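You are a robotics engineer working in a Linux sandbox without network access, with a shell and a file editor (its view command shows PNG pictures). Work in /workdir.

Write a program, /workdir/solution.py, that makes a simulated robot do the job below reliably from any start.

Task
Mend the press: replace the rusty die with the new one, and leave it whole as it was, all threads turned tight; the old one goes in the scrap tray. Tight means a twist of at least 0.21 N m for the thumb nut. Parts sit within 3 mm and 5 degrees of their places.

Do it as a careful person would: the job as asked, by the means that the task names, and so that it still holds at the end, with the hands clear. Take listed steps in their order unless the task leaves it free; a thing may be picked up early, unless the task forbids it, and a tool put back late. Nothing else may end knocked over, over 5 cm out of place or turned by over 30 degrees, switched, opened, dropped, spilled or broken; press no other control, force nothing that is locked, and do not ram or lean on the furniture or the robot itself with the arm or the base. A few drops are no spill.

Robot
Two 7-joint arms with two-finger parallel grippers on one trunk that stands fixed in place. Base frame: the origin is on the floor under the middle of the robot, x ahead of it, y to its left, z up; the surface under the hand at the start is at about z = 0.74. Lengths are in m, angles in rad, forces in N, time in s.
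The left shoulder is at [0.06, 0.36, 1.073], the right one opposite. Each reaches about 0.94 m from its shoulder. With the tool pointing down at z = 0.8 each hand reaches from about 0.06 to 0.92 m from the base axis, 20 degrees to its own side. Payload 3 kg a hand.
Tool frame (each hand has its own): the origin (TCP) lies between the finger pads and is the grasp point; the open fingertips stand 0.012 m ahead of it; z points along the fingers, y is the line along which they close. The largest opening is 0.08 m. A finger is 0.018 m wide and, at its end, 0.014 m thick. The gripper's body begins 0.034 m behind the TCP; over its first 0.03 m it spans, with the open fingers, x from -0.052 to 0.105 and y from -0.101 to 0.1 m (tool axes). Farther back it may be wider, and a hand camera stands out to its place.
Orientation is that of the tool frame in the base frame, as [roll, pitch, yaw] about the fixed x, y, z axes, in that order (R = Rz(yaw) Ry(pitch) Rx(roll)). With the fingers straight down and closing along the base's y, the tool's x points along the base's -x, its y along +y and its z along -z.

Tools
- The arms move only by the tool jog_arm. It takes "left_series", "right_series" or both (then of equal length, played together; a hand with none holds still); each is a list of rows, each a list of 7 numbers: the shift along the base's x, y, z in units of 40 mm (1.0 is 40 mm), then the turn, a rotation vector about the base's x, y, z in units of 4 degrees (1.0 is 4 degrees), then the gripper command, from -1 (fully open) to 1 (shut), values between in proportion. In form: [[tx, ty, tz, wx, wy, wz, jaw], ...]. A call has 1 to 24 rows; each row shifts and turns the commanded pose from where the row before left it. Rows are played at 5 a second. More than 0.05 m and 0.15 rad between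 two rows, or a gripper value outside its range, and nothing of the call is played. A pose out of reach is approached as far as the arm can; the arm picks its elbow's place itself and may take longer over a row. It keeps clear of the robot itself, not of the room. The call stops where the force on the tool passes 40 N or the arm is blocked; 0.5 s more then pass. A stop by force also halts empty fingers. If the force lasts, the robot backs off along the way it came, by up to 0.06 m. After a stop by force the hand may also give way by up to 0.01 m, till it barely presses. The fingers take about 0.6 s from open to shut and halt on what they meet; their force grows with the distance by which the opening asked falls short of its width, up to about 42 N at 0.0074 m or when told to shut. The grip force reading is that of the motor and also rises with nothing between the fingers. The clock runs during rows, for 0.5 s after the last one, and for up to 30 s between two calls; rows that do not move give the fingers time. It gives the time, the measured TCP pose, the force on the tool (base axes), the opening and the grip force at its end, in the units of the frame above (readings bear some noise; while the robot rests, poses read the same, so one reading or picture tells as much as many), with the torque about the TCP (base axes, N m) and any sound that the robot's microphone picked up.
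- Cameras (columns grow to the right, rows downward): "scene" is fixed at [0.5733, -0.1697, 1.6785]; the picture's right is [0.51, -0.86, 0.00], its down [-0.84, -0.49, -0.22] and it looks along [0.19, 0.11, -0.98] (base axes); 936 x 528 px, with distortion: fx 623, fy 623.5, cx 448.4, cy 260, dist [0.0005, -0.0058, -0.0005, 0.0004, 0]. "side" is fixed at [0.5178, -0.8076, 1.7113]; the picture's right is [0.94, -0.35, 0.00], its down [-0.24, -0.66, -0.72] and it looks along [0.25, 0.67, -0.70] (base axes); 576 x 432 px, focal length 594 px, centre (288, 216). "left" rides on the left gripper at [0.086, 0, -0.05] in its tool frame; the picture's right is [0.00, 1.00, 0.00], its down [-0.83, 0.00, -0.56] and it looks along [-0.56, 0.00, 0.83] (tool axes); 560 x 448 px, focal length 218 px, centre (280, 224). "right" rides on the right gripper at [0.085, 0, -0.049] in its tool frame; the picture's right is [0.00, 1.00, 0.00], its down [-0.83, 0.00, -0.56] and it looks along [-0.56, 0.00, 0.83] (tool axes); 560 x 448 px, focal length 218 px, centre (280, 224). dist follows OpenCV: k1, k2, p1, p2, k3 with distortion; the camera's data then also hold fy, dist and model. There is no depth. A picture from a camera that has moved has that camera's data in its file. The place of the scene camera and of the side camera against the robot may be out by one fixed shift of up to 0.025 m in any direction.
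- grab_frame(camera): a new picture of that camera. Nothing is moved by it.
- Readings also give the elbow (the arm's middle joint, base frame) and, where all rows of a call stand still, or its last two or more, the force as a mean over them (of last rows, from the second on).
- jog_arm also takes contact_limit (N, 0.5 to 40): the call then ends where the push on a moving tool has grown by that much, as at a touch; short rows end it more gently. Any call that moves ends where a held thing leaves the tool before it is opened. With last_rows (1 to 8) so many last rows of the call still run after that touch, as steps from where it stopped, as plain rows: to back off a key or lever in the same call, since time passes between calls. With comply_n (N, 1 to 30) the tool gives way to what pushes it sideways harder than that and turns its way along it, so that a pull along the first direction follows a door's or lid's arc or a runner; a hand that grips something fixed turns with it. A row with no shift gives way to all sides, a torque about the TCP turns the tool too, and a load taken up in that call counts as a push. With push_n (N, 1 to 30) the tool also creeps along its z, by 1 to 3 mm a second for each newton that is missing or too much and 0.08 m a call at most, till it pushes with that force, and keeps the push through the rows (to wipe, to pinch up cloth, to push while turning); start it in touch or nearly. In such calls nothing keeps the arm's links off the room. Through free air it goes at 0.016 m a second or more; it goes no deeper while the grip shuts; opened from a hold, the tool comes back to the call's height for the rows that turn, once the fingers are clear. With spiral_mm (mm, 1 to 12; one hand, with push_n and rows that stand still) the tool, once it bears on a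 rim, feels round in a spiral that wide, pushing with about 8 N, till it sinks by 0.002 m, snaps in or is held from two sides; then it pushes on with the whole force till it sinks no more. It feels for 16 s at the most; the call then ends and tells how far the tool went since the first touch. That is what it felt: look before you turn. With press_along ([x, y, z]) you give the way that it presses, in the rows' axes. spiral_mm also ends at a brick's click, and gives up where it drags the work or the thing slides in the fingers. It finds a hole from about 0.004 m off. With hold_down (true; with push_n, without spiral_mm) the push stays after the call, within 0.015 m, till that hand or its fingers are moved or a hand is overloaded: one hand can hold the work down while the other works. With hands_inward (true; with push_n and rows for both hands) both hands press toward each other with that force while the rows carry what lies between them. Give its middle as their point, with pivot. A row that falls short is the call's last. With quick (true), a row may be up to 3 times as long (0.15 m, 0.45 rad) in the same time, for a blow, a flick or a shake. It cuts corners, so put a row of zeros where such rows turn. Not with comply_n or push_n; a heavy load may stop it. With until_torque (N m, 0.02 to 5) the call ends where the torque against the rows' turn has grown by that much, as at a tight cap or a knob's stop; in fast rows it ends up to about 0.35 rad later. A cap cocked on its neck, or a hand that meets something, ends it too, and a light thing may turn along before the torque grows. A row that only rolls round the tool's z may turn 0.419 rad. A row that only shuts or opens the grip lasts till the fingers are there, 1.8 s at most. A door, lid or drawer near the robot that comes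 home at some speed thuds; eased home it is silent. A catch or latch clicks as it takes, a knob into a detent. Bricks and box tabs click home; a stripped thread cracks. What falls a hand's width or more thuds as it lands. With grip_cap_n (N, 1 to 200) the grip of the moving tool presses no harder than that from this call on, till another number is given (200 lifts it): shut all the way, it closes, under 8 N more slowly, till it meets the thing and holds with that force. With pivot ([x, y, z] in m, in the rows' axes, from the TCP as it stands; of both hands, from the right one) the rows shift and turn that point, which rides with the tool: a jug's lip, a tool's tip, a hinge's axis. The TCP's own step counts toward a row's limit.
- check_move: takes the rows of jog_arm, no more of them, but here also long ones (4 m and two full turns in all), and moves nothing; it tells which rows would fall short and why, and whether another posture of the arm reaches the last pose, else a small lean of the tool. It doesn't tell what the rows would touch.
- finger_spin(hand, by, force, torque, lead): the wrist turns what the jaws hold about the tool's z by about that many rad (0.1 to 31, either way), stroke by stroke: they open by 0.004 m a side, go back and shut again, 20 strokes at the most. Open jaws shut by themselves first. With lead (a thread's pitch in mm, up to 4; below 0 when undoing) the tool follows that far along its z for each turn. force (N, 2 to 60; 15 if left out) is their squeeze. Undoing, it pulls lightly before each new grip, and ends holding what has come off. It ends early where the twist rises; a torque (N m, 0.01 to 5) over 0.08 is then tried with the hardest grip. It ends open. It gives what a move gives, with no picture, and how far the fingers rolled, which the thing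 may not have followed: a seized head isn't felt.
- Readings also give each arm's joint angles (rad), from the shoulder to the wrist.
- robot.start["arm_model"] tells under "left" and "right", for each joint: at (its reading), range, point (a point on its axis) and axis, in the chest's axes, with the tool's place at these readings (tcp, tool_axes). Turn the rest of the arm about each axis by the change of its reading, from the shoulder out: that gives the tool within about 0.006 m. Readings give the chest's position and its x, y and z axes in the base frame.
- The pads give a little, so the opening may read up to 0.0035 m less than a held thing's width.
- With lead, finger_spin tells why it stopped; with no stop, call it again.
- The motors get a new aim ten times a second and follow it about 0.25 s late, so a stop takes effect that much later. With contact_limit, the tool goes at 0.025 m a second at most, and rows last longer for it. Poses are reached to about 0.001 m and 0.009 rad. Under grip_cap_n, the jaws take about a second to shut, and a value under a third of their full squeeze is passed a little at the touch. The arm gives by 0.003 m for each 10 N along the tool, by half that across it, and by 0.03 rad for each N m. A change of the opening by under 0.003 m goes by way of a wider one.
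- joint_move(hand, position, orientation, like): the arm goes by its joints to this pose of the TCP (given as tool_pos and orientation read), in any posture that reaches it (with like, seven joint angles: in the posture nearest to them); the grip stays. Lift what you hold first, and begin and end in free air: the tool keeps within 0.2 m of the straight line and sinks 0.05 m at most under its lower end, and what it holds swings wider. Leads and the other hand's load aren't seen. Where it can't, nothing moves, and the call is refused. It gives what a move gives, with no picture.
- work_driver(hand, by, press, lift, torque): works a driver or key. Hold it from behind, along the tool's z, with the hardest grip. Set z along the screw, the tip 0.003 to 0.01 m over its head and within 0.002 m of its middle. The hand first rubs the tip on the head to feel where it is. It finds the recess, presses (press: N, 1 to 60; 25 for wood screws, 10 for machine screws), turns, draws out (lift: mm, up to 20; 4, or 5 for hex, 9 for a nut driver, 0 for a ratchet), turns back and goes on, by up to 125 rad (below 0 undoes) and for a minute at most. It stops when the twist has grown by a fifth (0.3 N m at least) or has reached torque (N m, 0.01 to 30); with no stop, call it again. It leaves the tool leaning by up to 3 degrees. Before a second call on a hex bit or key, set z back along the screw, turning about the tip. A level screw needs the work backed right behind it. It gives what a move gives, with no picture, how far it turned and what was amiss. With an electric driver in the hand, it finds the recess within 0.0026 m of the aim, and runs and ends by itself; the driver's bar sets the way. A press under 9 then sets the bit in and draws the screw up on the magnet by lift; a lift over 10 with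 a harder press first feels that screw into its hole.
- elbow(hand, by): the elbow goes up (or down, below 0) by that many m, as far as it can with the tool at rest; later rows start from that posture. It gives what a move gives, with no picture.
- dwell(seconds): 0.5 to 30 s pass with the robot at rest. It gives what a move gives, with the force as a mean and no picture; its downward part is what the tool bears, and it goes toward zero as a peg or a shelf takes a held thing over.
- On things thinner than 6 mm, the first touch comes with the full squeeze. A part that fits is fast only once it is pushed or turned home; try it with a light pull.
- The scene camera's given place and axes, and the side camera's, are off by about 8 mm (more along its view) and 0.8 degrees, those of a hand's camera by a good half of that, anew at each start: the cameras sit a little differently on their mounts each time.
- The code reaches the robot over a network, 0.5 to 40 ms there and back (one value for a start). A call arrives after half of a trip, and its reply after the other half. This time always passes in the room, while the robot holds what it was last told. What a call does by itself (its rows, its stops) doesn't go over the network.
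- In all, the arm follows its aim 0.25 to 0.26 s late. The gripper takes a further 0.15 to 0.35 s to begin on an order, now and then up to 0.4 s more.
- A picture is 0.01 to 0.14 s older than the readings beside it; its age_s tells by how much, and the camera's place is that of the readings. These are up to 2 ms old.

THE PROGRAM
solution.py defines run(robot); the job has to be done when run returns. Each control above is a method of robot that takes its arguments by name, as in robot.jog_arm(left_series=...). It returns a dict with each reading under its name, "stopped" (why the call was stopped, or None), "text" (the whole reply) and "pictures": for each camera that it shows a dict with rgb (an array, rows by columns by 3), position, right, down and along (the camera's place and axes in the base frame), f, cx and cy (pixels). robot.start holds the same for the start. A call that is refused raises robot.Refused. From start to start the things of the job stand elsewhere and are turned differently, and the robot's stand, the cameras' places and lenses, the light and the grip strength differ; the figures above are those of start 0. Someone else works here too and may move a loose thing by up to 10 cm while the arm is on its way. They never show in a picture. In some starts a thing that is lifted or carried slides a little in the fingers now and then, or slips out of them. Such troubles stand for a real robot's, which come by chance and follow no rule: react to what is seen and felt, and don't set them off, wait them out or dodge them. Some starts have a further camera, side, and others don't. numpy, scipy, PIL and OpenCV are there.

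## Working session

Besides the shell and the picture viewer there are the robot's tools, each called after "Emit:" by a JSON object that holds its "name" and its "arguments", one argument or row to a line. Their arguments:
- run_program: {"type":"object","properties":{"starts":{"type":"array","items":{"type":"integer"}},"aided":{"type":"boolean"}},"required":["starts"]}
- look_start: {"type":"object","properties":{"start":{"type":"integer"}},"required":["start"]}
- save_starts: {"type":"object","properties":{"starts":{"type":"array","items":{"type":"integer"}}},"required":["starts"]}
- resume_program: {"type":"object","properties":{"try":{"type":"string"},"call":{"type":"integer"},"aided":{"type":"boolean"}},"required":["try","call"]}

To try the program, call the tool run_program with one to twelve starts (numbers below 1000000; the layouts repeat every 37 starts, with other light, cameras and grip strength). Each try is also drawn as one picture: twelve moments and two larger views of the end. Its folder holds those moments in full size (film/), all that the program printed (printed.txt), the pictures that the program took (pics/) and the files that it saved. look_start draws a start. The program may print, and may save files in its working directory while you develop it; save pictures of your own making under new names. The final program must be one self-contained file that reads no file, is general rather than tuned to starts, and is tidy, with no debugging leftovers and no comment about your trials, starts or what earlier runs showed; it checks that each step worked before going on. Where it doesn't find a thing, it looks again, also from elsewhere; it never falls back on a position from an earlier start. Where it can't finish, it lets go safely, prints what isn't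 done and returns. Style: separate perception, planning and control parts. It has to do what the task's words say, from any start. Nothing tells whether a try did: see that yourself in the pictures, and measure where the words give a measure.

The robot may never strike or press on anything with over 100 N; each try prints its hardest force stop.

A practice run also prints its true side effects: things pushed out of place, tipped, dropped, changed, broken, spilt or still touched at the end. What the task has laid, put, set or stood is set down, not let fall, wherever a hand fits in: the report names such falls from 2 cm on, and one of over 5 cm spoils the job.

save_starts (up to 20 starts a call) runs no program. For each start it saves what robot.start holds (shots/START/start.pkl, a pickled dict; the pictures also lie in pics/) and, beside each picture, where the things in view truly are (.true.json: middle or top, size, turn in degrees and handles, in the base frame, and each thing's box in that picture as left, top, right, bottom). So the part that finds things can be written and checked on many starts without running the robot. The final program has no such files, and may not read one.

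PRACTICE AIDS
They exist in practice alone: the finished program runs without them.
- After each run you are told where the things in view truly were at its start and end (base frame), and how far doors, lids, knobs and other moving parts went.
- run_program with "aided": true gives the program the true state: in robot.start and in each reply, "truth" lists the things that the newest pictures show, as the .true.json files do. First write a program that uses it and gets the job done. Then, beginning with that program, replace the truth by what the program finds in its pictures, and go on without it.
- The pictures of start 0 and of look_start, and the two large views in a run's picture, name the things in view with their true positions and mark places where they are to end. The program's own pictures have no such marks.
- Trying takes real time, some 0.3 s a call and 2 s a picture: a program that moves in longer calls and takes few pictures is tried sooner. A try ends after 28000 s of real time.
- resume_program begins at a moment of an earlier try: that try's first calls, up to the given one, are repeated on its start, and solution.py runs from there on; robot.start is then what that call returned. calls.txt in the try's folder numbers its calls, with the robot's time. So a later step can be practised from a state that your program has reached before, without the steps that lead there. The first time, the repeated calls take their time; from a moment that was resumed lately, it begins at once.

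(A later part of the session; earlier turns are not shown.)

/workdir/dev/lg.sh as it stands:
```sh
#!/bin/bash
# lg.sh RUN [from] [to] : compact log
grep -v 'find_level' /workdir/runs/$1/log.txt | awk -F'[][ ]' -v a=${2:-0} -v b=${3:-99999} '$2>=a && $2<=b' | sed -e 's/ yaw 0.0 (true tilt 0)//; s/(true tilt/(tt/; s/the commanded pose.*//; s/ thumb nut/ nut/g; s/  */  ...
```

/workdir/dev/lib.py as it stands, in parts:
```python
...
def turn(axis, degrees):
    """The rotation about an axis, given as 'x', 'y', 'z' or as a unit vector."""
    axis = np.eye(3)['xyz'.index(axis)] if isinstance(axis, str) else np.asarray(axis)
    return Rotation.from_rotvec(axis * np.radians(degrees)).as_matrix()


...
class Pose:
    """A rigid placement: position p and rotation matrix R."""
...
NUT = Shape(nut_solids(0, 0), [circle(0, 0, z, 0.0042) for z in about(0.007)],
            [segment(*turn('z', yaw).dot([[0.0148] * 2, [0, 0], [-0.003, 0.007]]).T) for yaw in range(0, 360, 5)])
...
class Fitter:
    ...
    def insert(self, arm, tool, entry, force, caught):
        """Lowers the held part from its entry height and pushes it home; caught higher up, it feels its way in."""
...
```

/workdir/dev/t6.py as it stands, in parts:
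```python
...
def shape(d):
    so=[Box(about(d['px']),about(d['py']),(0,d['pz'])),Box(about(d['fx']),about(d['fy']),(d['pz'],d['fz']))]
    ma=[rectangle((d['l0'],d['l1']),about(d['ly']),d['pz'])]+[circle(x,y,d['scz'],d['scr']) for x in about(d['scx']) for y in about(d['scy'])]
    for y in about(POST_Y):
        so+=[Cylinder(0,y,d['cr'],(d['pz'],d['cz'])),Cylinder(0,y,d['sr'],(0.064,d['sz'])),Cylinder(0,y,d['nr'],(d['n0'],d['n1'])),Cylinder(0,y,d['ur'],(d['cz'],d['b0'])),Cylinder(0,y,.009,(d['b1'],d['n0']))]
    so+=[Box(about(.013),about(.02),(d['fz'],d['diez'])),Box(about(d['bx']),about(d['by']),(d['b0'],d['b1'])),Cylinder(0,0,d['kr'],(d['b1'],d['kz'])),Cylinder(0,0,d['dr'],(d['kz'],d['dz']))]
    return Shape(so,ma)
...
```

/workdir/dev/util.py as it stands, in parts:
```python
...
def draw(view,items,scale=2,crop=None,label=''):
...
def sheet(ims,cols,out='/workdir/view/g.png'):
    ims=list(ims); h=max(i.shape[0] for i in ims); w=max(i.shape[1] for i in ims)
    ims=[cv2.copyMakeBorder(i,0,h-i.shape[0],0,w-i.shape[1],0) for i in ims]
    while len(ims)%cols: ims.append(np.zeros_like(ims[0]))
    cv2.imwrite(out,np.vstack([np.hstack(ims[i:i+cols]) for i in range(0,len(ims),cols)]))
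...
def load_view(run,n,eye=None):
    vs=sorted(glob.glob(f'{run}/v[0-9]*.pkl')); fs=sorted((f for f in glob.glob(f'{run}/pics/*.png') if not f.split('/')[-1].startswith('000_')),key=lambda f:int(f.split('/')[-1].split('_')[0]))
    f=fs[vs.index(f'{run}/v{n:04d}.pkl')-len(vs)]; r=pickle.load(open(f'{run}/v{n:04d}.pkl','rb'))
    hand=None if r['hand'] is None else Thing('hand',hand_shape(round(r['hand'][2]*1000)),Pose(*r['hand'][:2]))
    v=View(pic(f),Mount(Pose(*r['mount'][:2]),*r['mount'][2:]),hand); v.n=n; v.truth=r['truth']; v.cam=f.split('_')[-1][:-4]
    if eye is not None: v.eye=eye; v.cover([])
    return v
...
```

```bash
cd /workdir; dev/lg.sh 026_start60 20 200; awk -F'[][ ]' '$2>=84 && $2<=182' runs/026_start60/moves.txt | grep -v "l 12  \[" | cut -c1-150 | sed 's/jog_arm//; s/ q .*//' | awk 'NR<12 || NR>30' | head -70
```

```text
[27 55s] calibrate n 11 press [0.7678 -0.0154 0.7399] yaw 0.05 misfit 0.28 left [5.8 -2.6 1.2] [0.1 0.1 0.1] [1.2 -0.9 -0.1] right [3.4 1.7 -6.3] [-0.1 -0.2 0. ] [-1.2 0.9 0.1] scene [-3.4 1
[27 55s] calibrate n 11 press [0.7677 -0.0153 0.7401] yaw 0.06 misfit 0.22 left [5.8 -2.6 1.2] [0.1 0.1 0.1] [1.1 -0.8 0.1] right [3.3 1.9 -7. ] [-0.1 -0.2 -0. ] [-1.1 0.8 -0.1] scene [-3.3 
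[27 55s] calibrate n 11 press [0.7677 -0.0153 0.7401] yaw 0.06 misfit 0.22 left [5.8 -2.6 1.2] [0.1 0.1 0.1] [1.1 -0.8 0.1] right [3.3 1.9 -7. ] [-0.1 -0.2 -0. ] [-1.1 0.8 -0.1] scene [-3.3 
[27 55s] recognise new die [3, 6, 8] 0.60/0.50 [0.7526 -0.173 0.7536] yaw -53.0 tilt 0.0 ERR [-0.4 -0. 0.6] yaw 2.0 (tt 0) ; 0.30/0.29 [0.7845 -0.1431 0.7536] yaw -178.6 tilt 0.0 ERR [31.5 2
[27 55s] ===== take_off ['right nut'] real 194
[70 170s] placing right nut [0.7077 -0.26 0.7556] att [0. -0. 187.] tilt 0 
[72 173s] find_held right nut 0.59 d [0. 0.9 -0.1] ang 0.0 [0.7067 -0.2621 0.7774] yaw -82.9 tilt 0.3 ERR [-1.3 -0.1 0.4] 
[76 178s] ===== take_off ['left nut'] real 260
[164 340s] PRINT Trouble: the left nut does not come off.
[170 348s] recognise left nut [168, 170] 0.58/0.00 [0.7676 0.0422 0.8228] yaw 0.1 tilt 0.0 ERR [-0.4 -0.8 0.8] (6.3s)
[84 197.1]  l 1 {'grip_cap_n': 32} [0.7661, 0.0437, 0.824] [0.2, -0.6, 0.0] [0.01, 0.01, 0.03] 0.0297 27.6
[85 200.1]  l 12 {'quick': True} [0.7674, 0.0415, 0.8249] [7.2, -5.6, 0.3] [0.01, 0.04, 0.03] 0.0287 24.2
[86 201.6]  l 1  [0.7675, 0.0415, 0.8249] [0.0, 0.6, 0.1] [-0.01, 0.0, -0.01] 0.0408 0.0
[88 206.1]  l 1 {'grip_cap_n': 20} [0.7658, 0.0438, 0.8244] [0.8, -0.5, -0.8] [-0.06, 0.06, 0.05] 0.0295 16.9
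[89 209.0]  l 12 {'quick': True} [0.768, 0.0426, 0.8252] [8.5, -4.0, 0.9] [-0.06, 0.04, 0.05] 0.0288 17.5
[90 210.6]  l 1  [0.768, 0.0426, 0.8252] [-0.2, 0.6, -0.6] [0.0, 0.02, -0.01] 0.0405 0.1
[92 215.2]  l 1 {'grip_cap_n': 20} [0.7659, 0.044, 0.8253] [0.3, 0.5, 0.3] [0.0, 0.06, 0.0] 0.0295 17.4
[93 218.1]  l 12 {'quick': True} [0.7678, 0.0424, 0.8266] [7.5, -6.1, -0.4] [-0.05, -0.03, 0.03] 0.0288 17.0
[94 219.6]  l 1  [0.7679, 0.0424, 0.8266] [0.1, 0.0, 0.6] [-0.02, -0.01, 0.03] 0.0406 0.1
[96 223.3]  l 1  [0.7667, 0.0447, 0.8265] [-0.5, 0.3, -0.1] [-0.01, -0.02, -0.02] 0.0406 0.1
[97 224.1]  l 1  [0.7671, 0.0437, 0.8259] [-0.5, -0.6, 0.4] [0.02, -0.06, 0.0] 0.0406 0.1
[121 267.6]  l 1  [0.7658, 0.0435, 0.8304] [-0.5, 0.6, -0.6] [0.04, -0.02, 0.01] 0.0406 0.1
[122 269.3]  l 1 {'grip_cap_n': 20} [0.766, 0.0439, 0.8304] [-1.3, 2.0, 0.4] [0.0, 0.02, -0.05] 0.0296 17.0
[123 272.2]  l 12 {'quick': True} [0.7678, 0.0425, 0.8312] [5.0, -1.5, 0.2] [0.0, -0.12, 0.02] 0.0287 17.9
[124 272.9]  l 1  [0.7678, 0.0425, 0.8312] [5.5, -3.8, -6.4] [0.01, -0.13, 0.02] 0.0287 17.3
[125 273.7]  l 1  [0.7678, 0.0425, 0.8312] [4.1, -2.6, 1.0] [0.01, -0.1, 0.03] 0.0287 17.2
[126 275.2]  l 1  [0.7678, 0.0424, 0.8313] [-0.8, 0.1, 0.7] [-0.04, 0.0, 0.0] 0.0407 0.1
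[128 279.8]  l 1 {'grip_cap_n': 20} [0.7666, 0.0435, 0.8318] [0.2, 0.4, -0.3] [0.0, -0.05, 0.02] 0.0298 17.6
[129 282.7]  l 12 {'quick': True} [0.7673, 0.0418, 0.8329] [4.7, -4.3, -0.1] [-0.06, -0.06, 0.03] 0.0288 17.3
[130 283.4]  l 1  [0.7671, 0.0421, 0.8342] [5.2, -5.0, -3.8] [-0.09, -0.02, -0.04] 0.0288 17.2
[131 284.1]  l 1  [0.7671, 0.042, 0.8343] [3.1, -2.5, -0.2] [-0.05, -0.05, -0.01] 0.0288 16.7
[132 286.0]  l 1  [0.7673, 0.0421, 0.8342] [0.3, -0.6, -0.5] [-0.02, 0.05, 0.01] 0.041 0.1
[134 290.6]  l 1 {'grip_cap_n': 20} [0.7665, 0.0437, 0.8327] [-0.6, -0.6, -0.4] [0.01, -0.03, 0.01] 0.0293 16.8
[135 293.5]  l 12 {'quick': True} [0.7673, 0.0422, 0.8342] [3.2, -3.9, 0.9] [-0.1, -0.05, -0.04] 0.0287 17.0
[136 294.2]  l 1  [0.7673, 0.0424, 0.8355] [4.5, -3.2, -2.4] [-0.04, -0.04, 0.01] 0.0287 17.7
[137 294.9]  l 1  [0.7673, 0.0424, 0.8352] [1.5, -2.2, 1.1] [-0.07, -0.04, 0.03] 0.0287 17.8
[138 296.4]  l 1  [0.7668, 0.0431, 0.8339] [1.0, 0.4, 0.6] [0.01, 0.02, -0.01] 0.0408 0.1
[140 300.0]  l 1  [0.7664, 0.0445, 0.8319] [-0.3, 0.2, -0.9] [-0.01, 0.02, 0.0] 0.0408 0.0
[141 301.9]  l 1 {'grip_cap_n': 20} [0.7663, 0.0443, 0.8319] [0.2, 0.1, -0.2] [0.05, 0.0, 0.01] 0.0293 16.8
[142 304.9]  l 12 {'quick': True} [0.7675, 0.0426, 0.8338] [4.8, -3.9, -0.6] [-0.04, -0.03, -0.01] 0.0288 16.7
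[143 305.6]  l 1  [0.7673, 0.0426, 0.8349] [5.7, -4.4, -4.3] [-0.05, -0.05, -0.04] 0.0288 16.6
[144 306.3]  l 1  [0.7674, 0.0427, 0.8347] [3.0, -2.6, 1.1] [-0.03, -0.03, 0.01] 0.0288 17.0
[145 307.9]  l 1  [0.7675, 0.0427, 0.8346] [-0.1, -1.1, 0.3] [0.01, 0.01, 0.02] 0.0408 0.1
[147 311.5]  l 1  [0.7666, 0.043, 0.832] [0.2, 0.0, 0.9] [-0.01, 0.01, -0.01] 0.0408 0.1
[148 313.0]  l 1 {'grip_cap_n': 20} [0.7667, 0.043, 0.8317] [-0.4, -0.6, 0.2] [0.0, -0.01, -0.01] 0.0294 17.7
[149 316.0]  l 12 {'quick': True} [0.7674, 0.042, 0.8331] [4.3, -2.4, -0.4] [-0.06, -0.06, -0.04] 0.0284 16.8
[150 316.7]  l 1  [0.767, 0.0421, 0.8347] [7.1, -5.3, -3.0] [-0.04, -0.07, -0.01] 0.0284 17.7
[151 317.4]  l 1  [0.7671, 0.0421, 0.8346] [4.3, -2.1, 2.2] [-0.01, -0.02, -0.02] 0.0284 16.6
[152 319.3]  l 1  [0.7671, 0.0421, 0.8344] [-0.1, -0.1, 0.0] [0.01, 0.01, -0.05] 0.0409 0.0
[154 323.7]  l 1 {'grip_cap_n': 20} [0.7659, 0.0437, 0.8328] [0.6, 0.6, -0.4] [0.05, 0.0, -0.03] 0.0296 17.2
[155 326.6]  l 12 {'quick': True} [0.7674, 0.0416, 0.8348] [6.0, -4.3, -2.0] [-0.08, -0.07, -0.01] 0.0287 16.7
[156 327.4]  l 1  [0.7669, 0.0419, 0.8355] [6.8, -5.3, -4.1] [-0.05, -0.08, 0.02] 0.0287 16.9
[157 328.1]  l 1  [0.7669, 0.0419, 0.8355] [2.9, -4.7, 0.3] [-0.03, -0.06, -0.01] 0.0287 16.4
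[158 329.6]  l 1  [0.7669, 0.0419, 0.8353] [0.3, 0.1, 0.4] [0.02, -0.01, -0.03] 0.0406 0.0
[160 333.5]  l 1  [0.7668, 0.0426, 0.8318] [-0.3, 0.0, -0.2] [0.01, -0.01, 0.03] 0.0406 0.1
[161 335.2]  l 1 {'grip_cap_n': 20} [0.7666, 0.0432, 0.8317] [0.3, -0.6, 0.8] [-0.01, 0.0, -0.01] 0.0297 17.9
[162 338.3]  l 12 {'quick': True} [0.7674, 0.0421, 0.8336] [4.2, -2.5, -0.6] [0.0, -0.03, 0.0] 0.0287 17.6
[163 339.0]  l 1  [0.7672, 0.0423, 0.8349] [2.0, -3.4, -1.0] [-0.03, -0.02, -0.02] 0.0287 17.6
[164 339.7]  l 1  [0.7677, 0.0419, 0.8334] [2.3, -3.8, 0.1] [-0.05, -0.04, -0.01] 0.0288 18.0
[165 340.9]  l 1  [0.7666, 0.0429, 0.833] [0.1, -0.2, -0.1] [0.02, -0.03, 0.01] 0.0407 0.0
[166 342.4]  l 5  [0.7668, 0.0434, 0.8727] [0.8, 0.1, -0.3] [0.01, 0.01, 0.0] 0.0407 0.0
[167 343.5]  l 2  [0.7696, 0.0503, 0.8463] [0.5, 0.1, -0.7] [-0.03, -0.03, 0.01] 0.0796 0.0
[169 347.8]  l 18  [0.7581, 0.0495, 0.845] [0.5, 0.0, 0.4] [0.02, -0.01, 0.01] 0.0796 0.1
[171 355.9]  l 23  [0.7671, 0.0424, 0.8717] [-0.1, -0.1, -0.1] [-0.01, 0.0, 0.01] 0.0406 0.1
[172 356.6]  l 1  [0.7656, 0.0435, 0.8592] [-0.2, -0.2, 1.4] [0.08, -0.05, -0.01] 0.0406 0.0
[173 358.7]  l 8 {'contact_limit': 5} [0.7675, 0.044, 0.8309] [0.5, 0.7, 0.5] [0.08, 0.02, 0.02] 0.0406 0.1
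[174 359.4]  l 1  [0.7666, 0.044, 0.8309] [0.2, 0.0, 0.1] [0.0, -0.01, 0.02] 0.0406 0.1
[175 361.2]  l 1 {'grip_cap_n': 32} [0.7664, 0.0436, 0.8308] [0.1, 0.0, -0.1] [0.0, 0.0, 0.0] 0.0289 30.4
[176 364.1]  l 12 {'quick': True} [0.7669, 0.0426, 0.8333] [4.1, -2.8, -0.2] [-0.01, -0.04, -0.03] 0.0288 23.7
[177 364.8]  l 1  [0.7672, 0.0427, 0.8348] [5.2, -4.0, -2.1] [-0.01, -0.06, 0.01] 0.0288 24.0
[178 365.6]  l 1  [0.7673, 0.0427, 0.8345] [1.7, -2.7, 1.6] [-0.04, 0.0, -0.02] 0.0288 23.5
[179 367.0]  l 1  [0.7664, 0.0435, 0.8323] [0.5, 0.5, 0.0] [-0.02, 0.0, -0.02] 0.0406 0.1
[181 371.6]  l 1 {'grip_cap_n': 20} [0.7667, 0.0438, 0.8321] [0.6, 0.3, 0.8] [-0.02, 0.03, 0.03] 0.0297 17.4
[182 374.6]  l 12 {'quick': True} [0.767, 0.042, 0.8343] [3.3, -4.3, -0.6] [-0.05, -0.07, -0.03] 0.0288 18.0
```

```bash
cd /workdir; for r in runs/025_start* runs/026_start*; do echo -n "${r##*/}:$(grep -c 'placing None' $r/log.txt) "; done; echo; dev/lg.sh 026_start63 245 300 | cut -c1-170;  dev/lg.sh 026_start63 380 480 | cut -c1-200; cat dev/evalq.py
```

```text
025_start11:0 025_start14:2 025_start15:2 025_start16:2 025_start17:0 025_start18:2 025_start19:2 025_start20:2 025_start21:2 025_start25:2 025_start27:2 025_start29:2 026_start17:2 026_start30:2 026_start32:2 026_start33:2 026_start34:2 026_start36:0 026_start37:4 026_start42:2 026_start59:2 026_start60:2 026_start63:2 026_start65:2 
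[248 501s] STRESS drop right nut
[249 505s] PRINT Trouble: the right nut slipped out of the fingers.
[255 512s] recognise right nut [253, 255] 0.30/0.29 [0.7271 -0.0389 0.7666] yaw 89.9 tilt 90.0 ERR [70.1 -264.9 19.6] (7.5s)
[261 526s] recognise right nut [257, 259, 261] 0.25/0.14 [0.7654 -0.0241 0.8427] yaw -18.2 tilt 174.6 ERR [108.4 -250.1 95.7] (13.2s)
[270 552s] recognise right nut [264, 267, 269] 0.76/0.61 [0.6562 0.2262 0.7468] yaw 2.2 tilt 0.0 ERR [-0.8 0.2 -0.2] ; 0.33/0.29 [0.7997 -0.1079 0.7588] yaw -133.8 tilt 1
[274 563s] recognise right nut [272, 274] 0.54/0.38 [0.657 0.2258 0.7468] yaw -0.1 tilt 0.0 ERR [0. -0.2 -0.2] (5.5s)
[274 563s] best_any_grasp right nut left w 0.030 att [0. 0. -90.] room 0.0199 spare 0.179 (3.1s)
[276 572s] confirm right nut 0.59 gap 0.5 mm 0.0 deg [0.657 0.2253 0.7468] yaw -0.0 tilt 0.0 ERR [-0. -0.7 -0.2]
[281 579s] placing right nut [0.6779 0.0991 0.7544] att [0. -0. -90.] tilt 0 
[282 579s] NOTE jog_arm {} stopped in row 9 (left hand): the held thing left the tool; 
[283 583s] PRINT Trouble: the right nut slipped out of the fingers.
[289 588s] recognise right nut [287, 289] 0.63/0.44 [0.6607 0.2005 0.7468] yaw -14.3 tilt 0.0 ERR [-0.3 0.5 -0.2] (4.1s)
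[295 598s] recognise right nut [291, 293, 295] 0.50/0.37 [0.6607 0.2002 0.7468] yaw -1.0 tilt 0.0 ERR [-0.3 0.2 -0.2] (4.7s)
[295 598s] best_any_grasp right nut left w 0.030 att [0. 0. -90.] room 0.0179 spare 0.169 (2.4s)
[297 608s] confirm right nut 0.58 gap 0.5 mm 0.0 deg [0.6609 0.1996 0.7468] yaw -0.0 tilt 0.0 ERR [-0.1 -0.4 -0.2]
[382 752s] confirm left nut 0.00 gap 0.9 mm 0.0 deg [0.7078 0.1501 0.7468] yaw -0.0 tilt 0.0 ERR [-60.2 223.1 -68.2]
[382 752s] PRINT Trouble: the left nut is not where it was.
[387 757s] recognise left nut [385, 387] 0.26/0.25 [0.779 0.1854 0.7508] yaw -124.0 tilt 180.0 ERR [11. 258.4 -64.2] (4.9s)
[393 768s] recognise left nut [389, 391, 393] 0.26/0.21 [0.8081 0.0862 0.7588] yaw -138.8 tilt 180.0 ERR [40.1 159.2 -56.2] (7.2s)
[401 789s] recognise left nut [395, 398, 400] 0.32/0.28 [0.7992 -0.108 0.7588] yaw -139.8 tilt 180.0 ERR [31.2 -35. -56.2] ; 0.32/0.31 [0.7122 -0.0005 0.7546] yaw 91.3 tilt 90.0 ERR [-55.8 7
[405 804s] recognise left nut [403, 405] 0.29/0.23 [0.8061 0.0314 0.8148] yaw -123.2 tilt 180.0 ERR [38.1 104.4 -0.2] (7.4s)
[412 822s] recognise left nut [408, 410, 412] 0.28/0.24 [0.791 0.1765 0.7508] yaw -3.0 tilt 0.0 ERR [23. 249.5 -64.2] (4.9s)
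[422 838s] recognise left nut [414, 416, 418, 420, 422] 0.20/0.00 [0.7666 0.0407 0.8151] yaw -0.0 tilt 0.0 ERR [-1.4 113.7 0.1] (9.2s)
[427 857s] recognise left nut [425, 427] 0.23/0.19 [0.7962 0.0418 0.8148] yaw -133.7 tilt 180.0 ERR [28.2 114.8 -0.2] (4.3s)
[436 877s] recognise left nut [430, 433, 435] 0.32/0.28 [0.7992 -0.107 0.7588] yaw -139.7 tilt 180.0 ERR [31.2 -34. -56.2] ; 0.25/0.25 [0.8408 0.3356 0.7586] yaw -162.1 tilt 90.0 ERR [72.8 4
[440 890s] recognise left nut [438, 440] 0.20/0.20 [0.8243 0.0422 0.7543] yaw -55.2 tilt 104.4 ERR [56.3 115.2 -60.7] (4.3s)
[445 904s] recognise left nut [443, 445] 0.30/0.24 [0.7882 0.3255 0.7508] yaw -17.2 tilt 0.0 ERR [20.2 398.5 -64.2] (4.3s)
[451 915s] recognise left nut [447, 449, 451] 0.26/0.00 [0.7684 0.0505 0.8217] yaw -0.0 tilt 0.0 ERR [0.4 123.5 6.7] (4.7s)
[461 935s] recognise left nut [453, 455, 457, 459, 461] 0.27/0.25 [0.8666 0.1813 0.7508] yaw -8.7 tilt 0.0 ERR [98.6 254.3 -64.2] (10.1s)
[469 954s] recognise left nut [463, 466, 468] 0.31/0.29 [0.8659 0.1714 0.7508] yaw -138.1 tilt 180.0 ERR [97.9 244.4 -64.2] ; 0.30/0.22 [0.8281 -0.3174 0.7554] yaw 172.9 tilt 88.1 ERR [60.1 
[473 969s] recognise left nut [471, 473] 0.22/0.19 [0.7728 0.254 0.7621] yaw -29.1 tilt 87.9 ERR [4.8 327. -52.9] (3.8s)
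[478 982s] recognise left nut [476, 478] 0.22/0.20 [0.9158 -0.2244 0.7529] yaw -7.4 tilt 56.2 ERR [147.8 -151.4 -62.1] (3.0s)
[478 982s] PRINT Stopped, because the left nut is not to be seen. Not done: screw the left nut on tight.
[479 988s] END real 979
from util import *
import multiprocessing as mp, os
cv2.setNumThreads(1)
def truth_of(q,near):
    n=q['part'].name; n={'bridge':'punch bridge'}.get(n,'thumb nut' if 'nut' in n else n)
    c=[x for x in q['truth'] if x['name']==n]
    return min(c,key=lambda x:np.linalg.norm(np.array(x['centre'])-near)) if c else None
def one(f):
    q=load_query(f); part=q['part']; vs=q['views']; t=time.time()
    if f.endswith('rec.pkl'):
        r=recognise(part,vs,q['others'],q['surface'],q['places'].astype(float),[Pose(*s) for s in q['seats']],min(q['count'],2)); near=q['places'].mean(0)
    elif f.endswith('held.pkl'):
        held=Pose(*q['held']); m=find_held(part,vs[0],held); r=[Match(vs[0].hand.pose@m.pose,m.score)]; near=r[0].pose.p
    else:
        vs[0].cover(q['others']); r=[rated(part.shape,refine(part.shape,Pose(*q['pose']),vs,ON_A_PLANE),vs)]; near=r[0].pose.p
    s='%-28s %-9s %d'%(f[5:-4].replace('_start','/'),part.name[-9:],len(vs))
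    if not r: x=truth_of(q,near); return s+' NONE true %s'%(x and (x['centre'],x['tilt']),)
    m=r[0]; mid=m.pose.outward((part.shape.low+part.shape.high)/2); x=truth_of(q,mid)
    if x is None: return s+' %.2f NOTRUTH %s'%(m.score,mid)
    e=(mid-x['centre'])*1000; bad=np.linalg.norm(e)>3.5 or abs(m.pose.tilt-x['tilt'])>5
    return s+' %.2f/%.2f err %s tilt %.0f/%s %s %.1fs %s'%(m.score,m.rival,e.round(1),m.pose.tilt,x['tilt'],[round(float(k.score),2) for k in r[1:]] or '',time.time()-t,'BAD' if bad else '')
if __name__=='__main__':
    with mp.Pool(2) as p:
        for s in p.imap(one,sys.argv[1:]): print(s,flush=True)
```

```bash
cd /workdir; python3 - <<'EOF'
import sys; sys.path.insert(0,'/workdir/dev')
from util import *
run='/workdir/runs/026_start63'
ims=[]
for n in (398,466,468):
    v=load_view(run,n); im=draw(v,[(NUT,Pose([0.635,-0.623,0.752],turn('x',90)))],1,None,str(n)); ims.append(cv2.resize(im,None,fx=448/im.shape[0],fy=448/im.shape[0]))
st=pickle.load(open(sorted(glob.glob(run+'/state*.pkl'))[-1],'rb'))['surface']
m=np.dstack([st['open']*255,st['plain']*255,np.minimum(st['room']*4000,255)]).astype(np.uint8)[::-1,::-1]
ims.append(cv2.resize(m,None,fx=2.8,fy=2.8,interpolation=0))
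sheet(ims,2)
EOF
```

```text
(no output)
```

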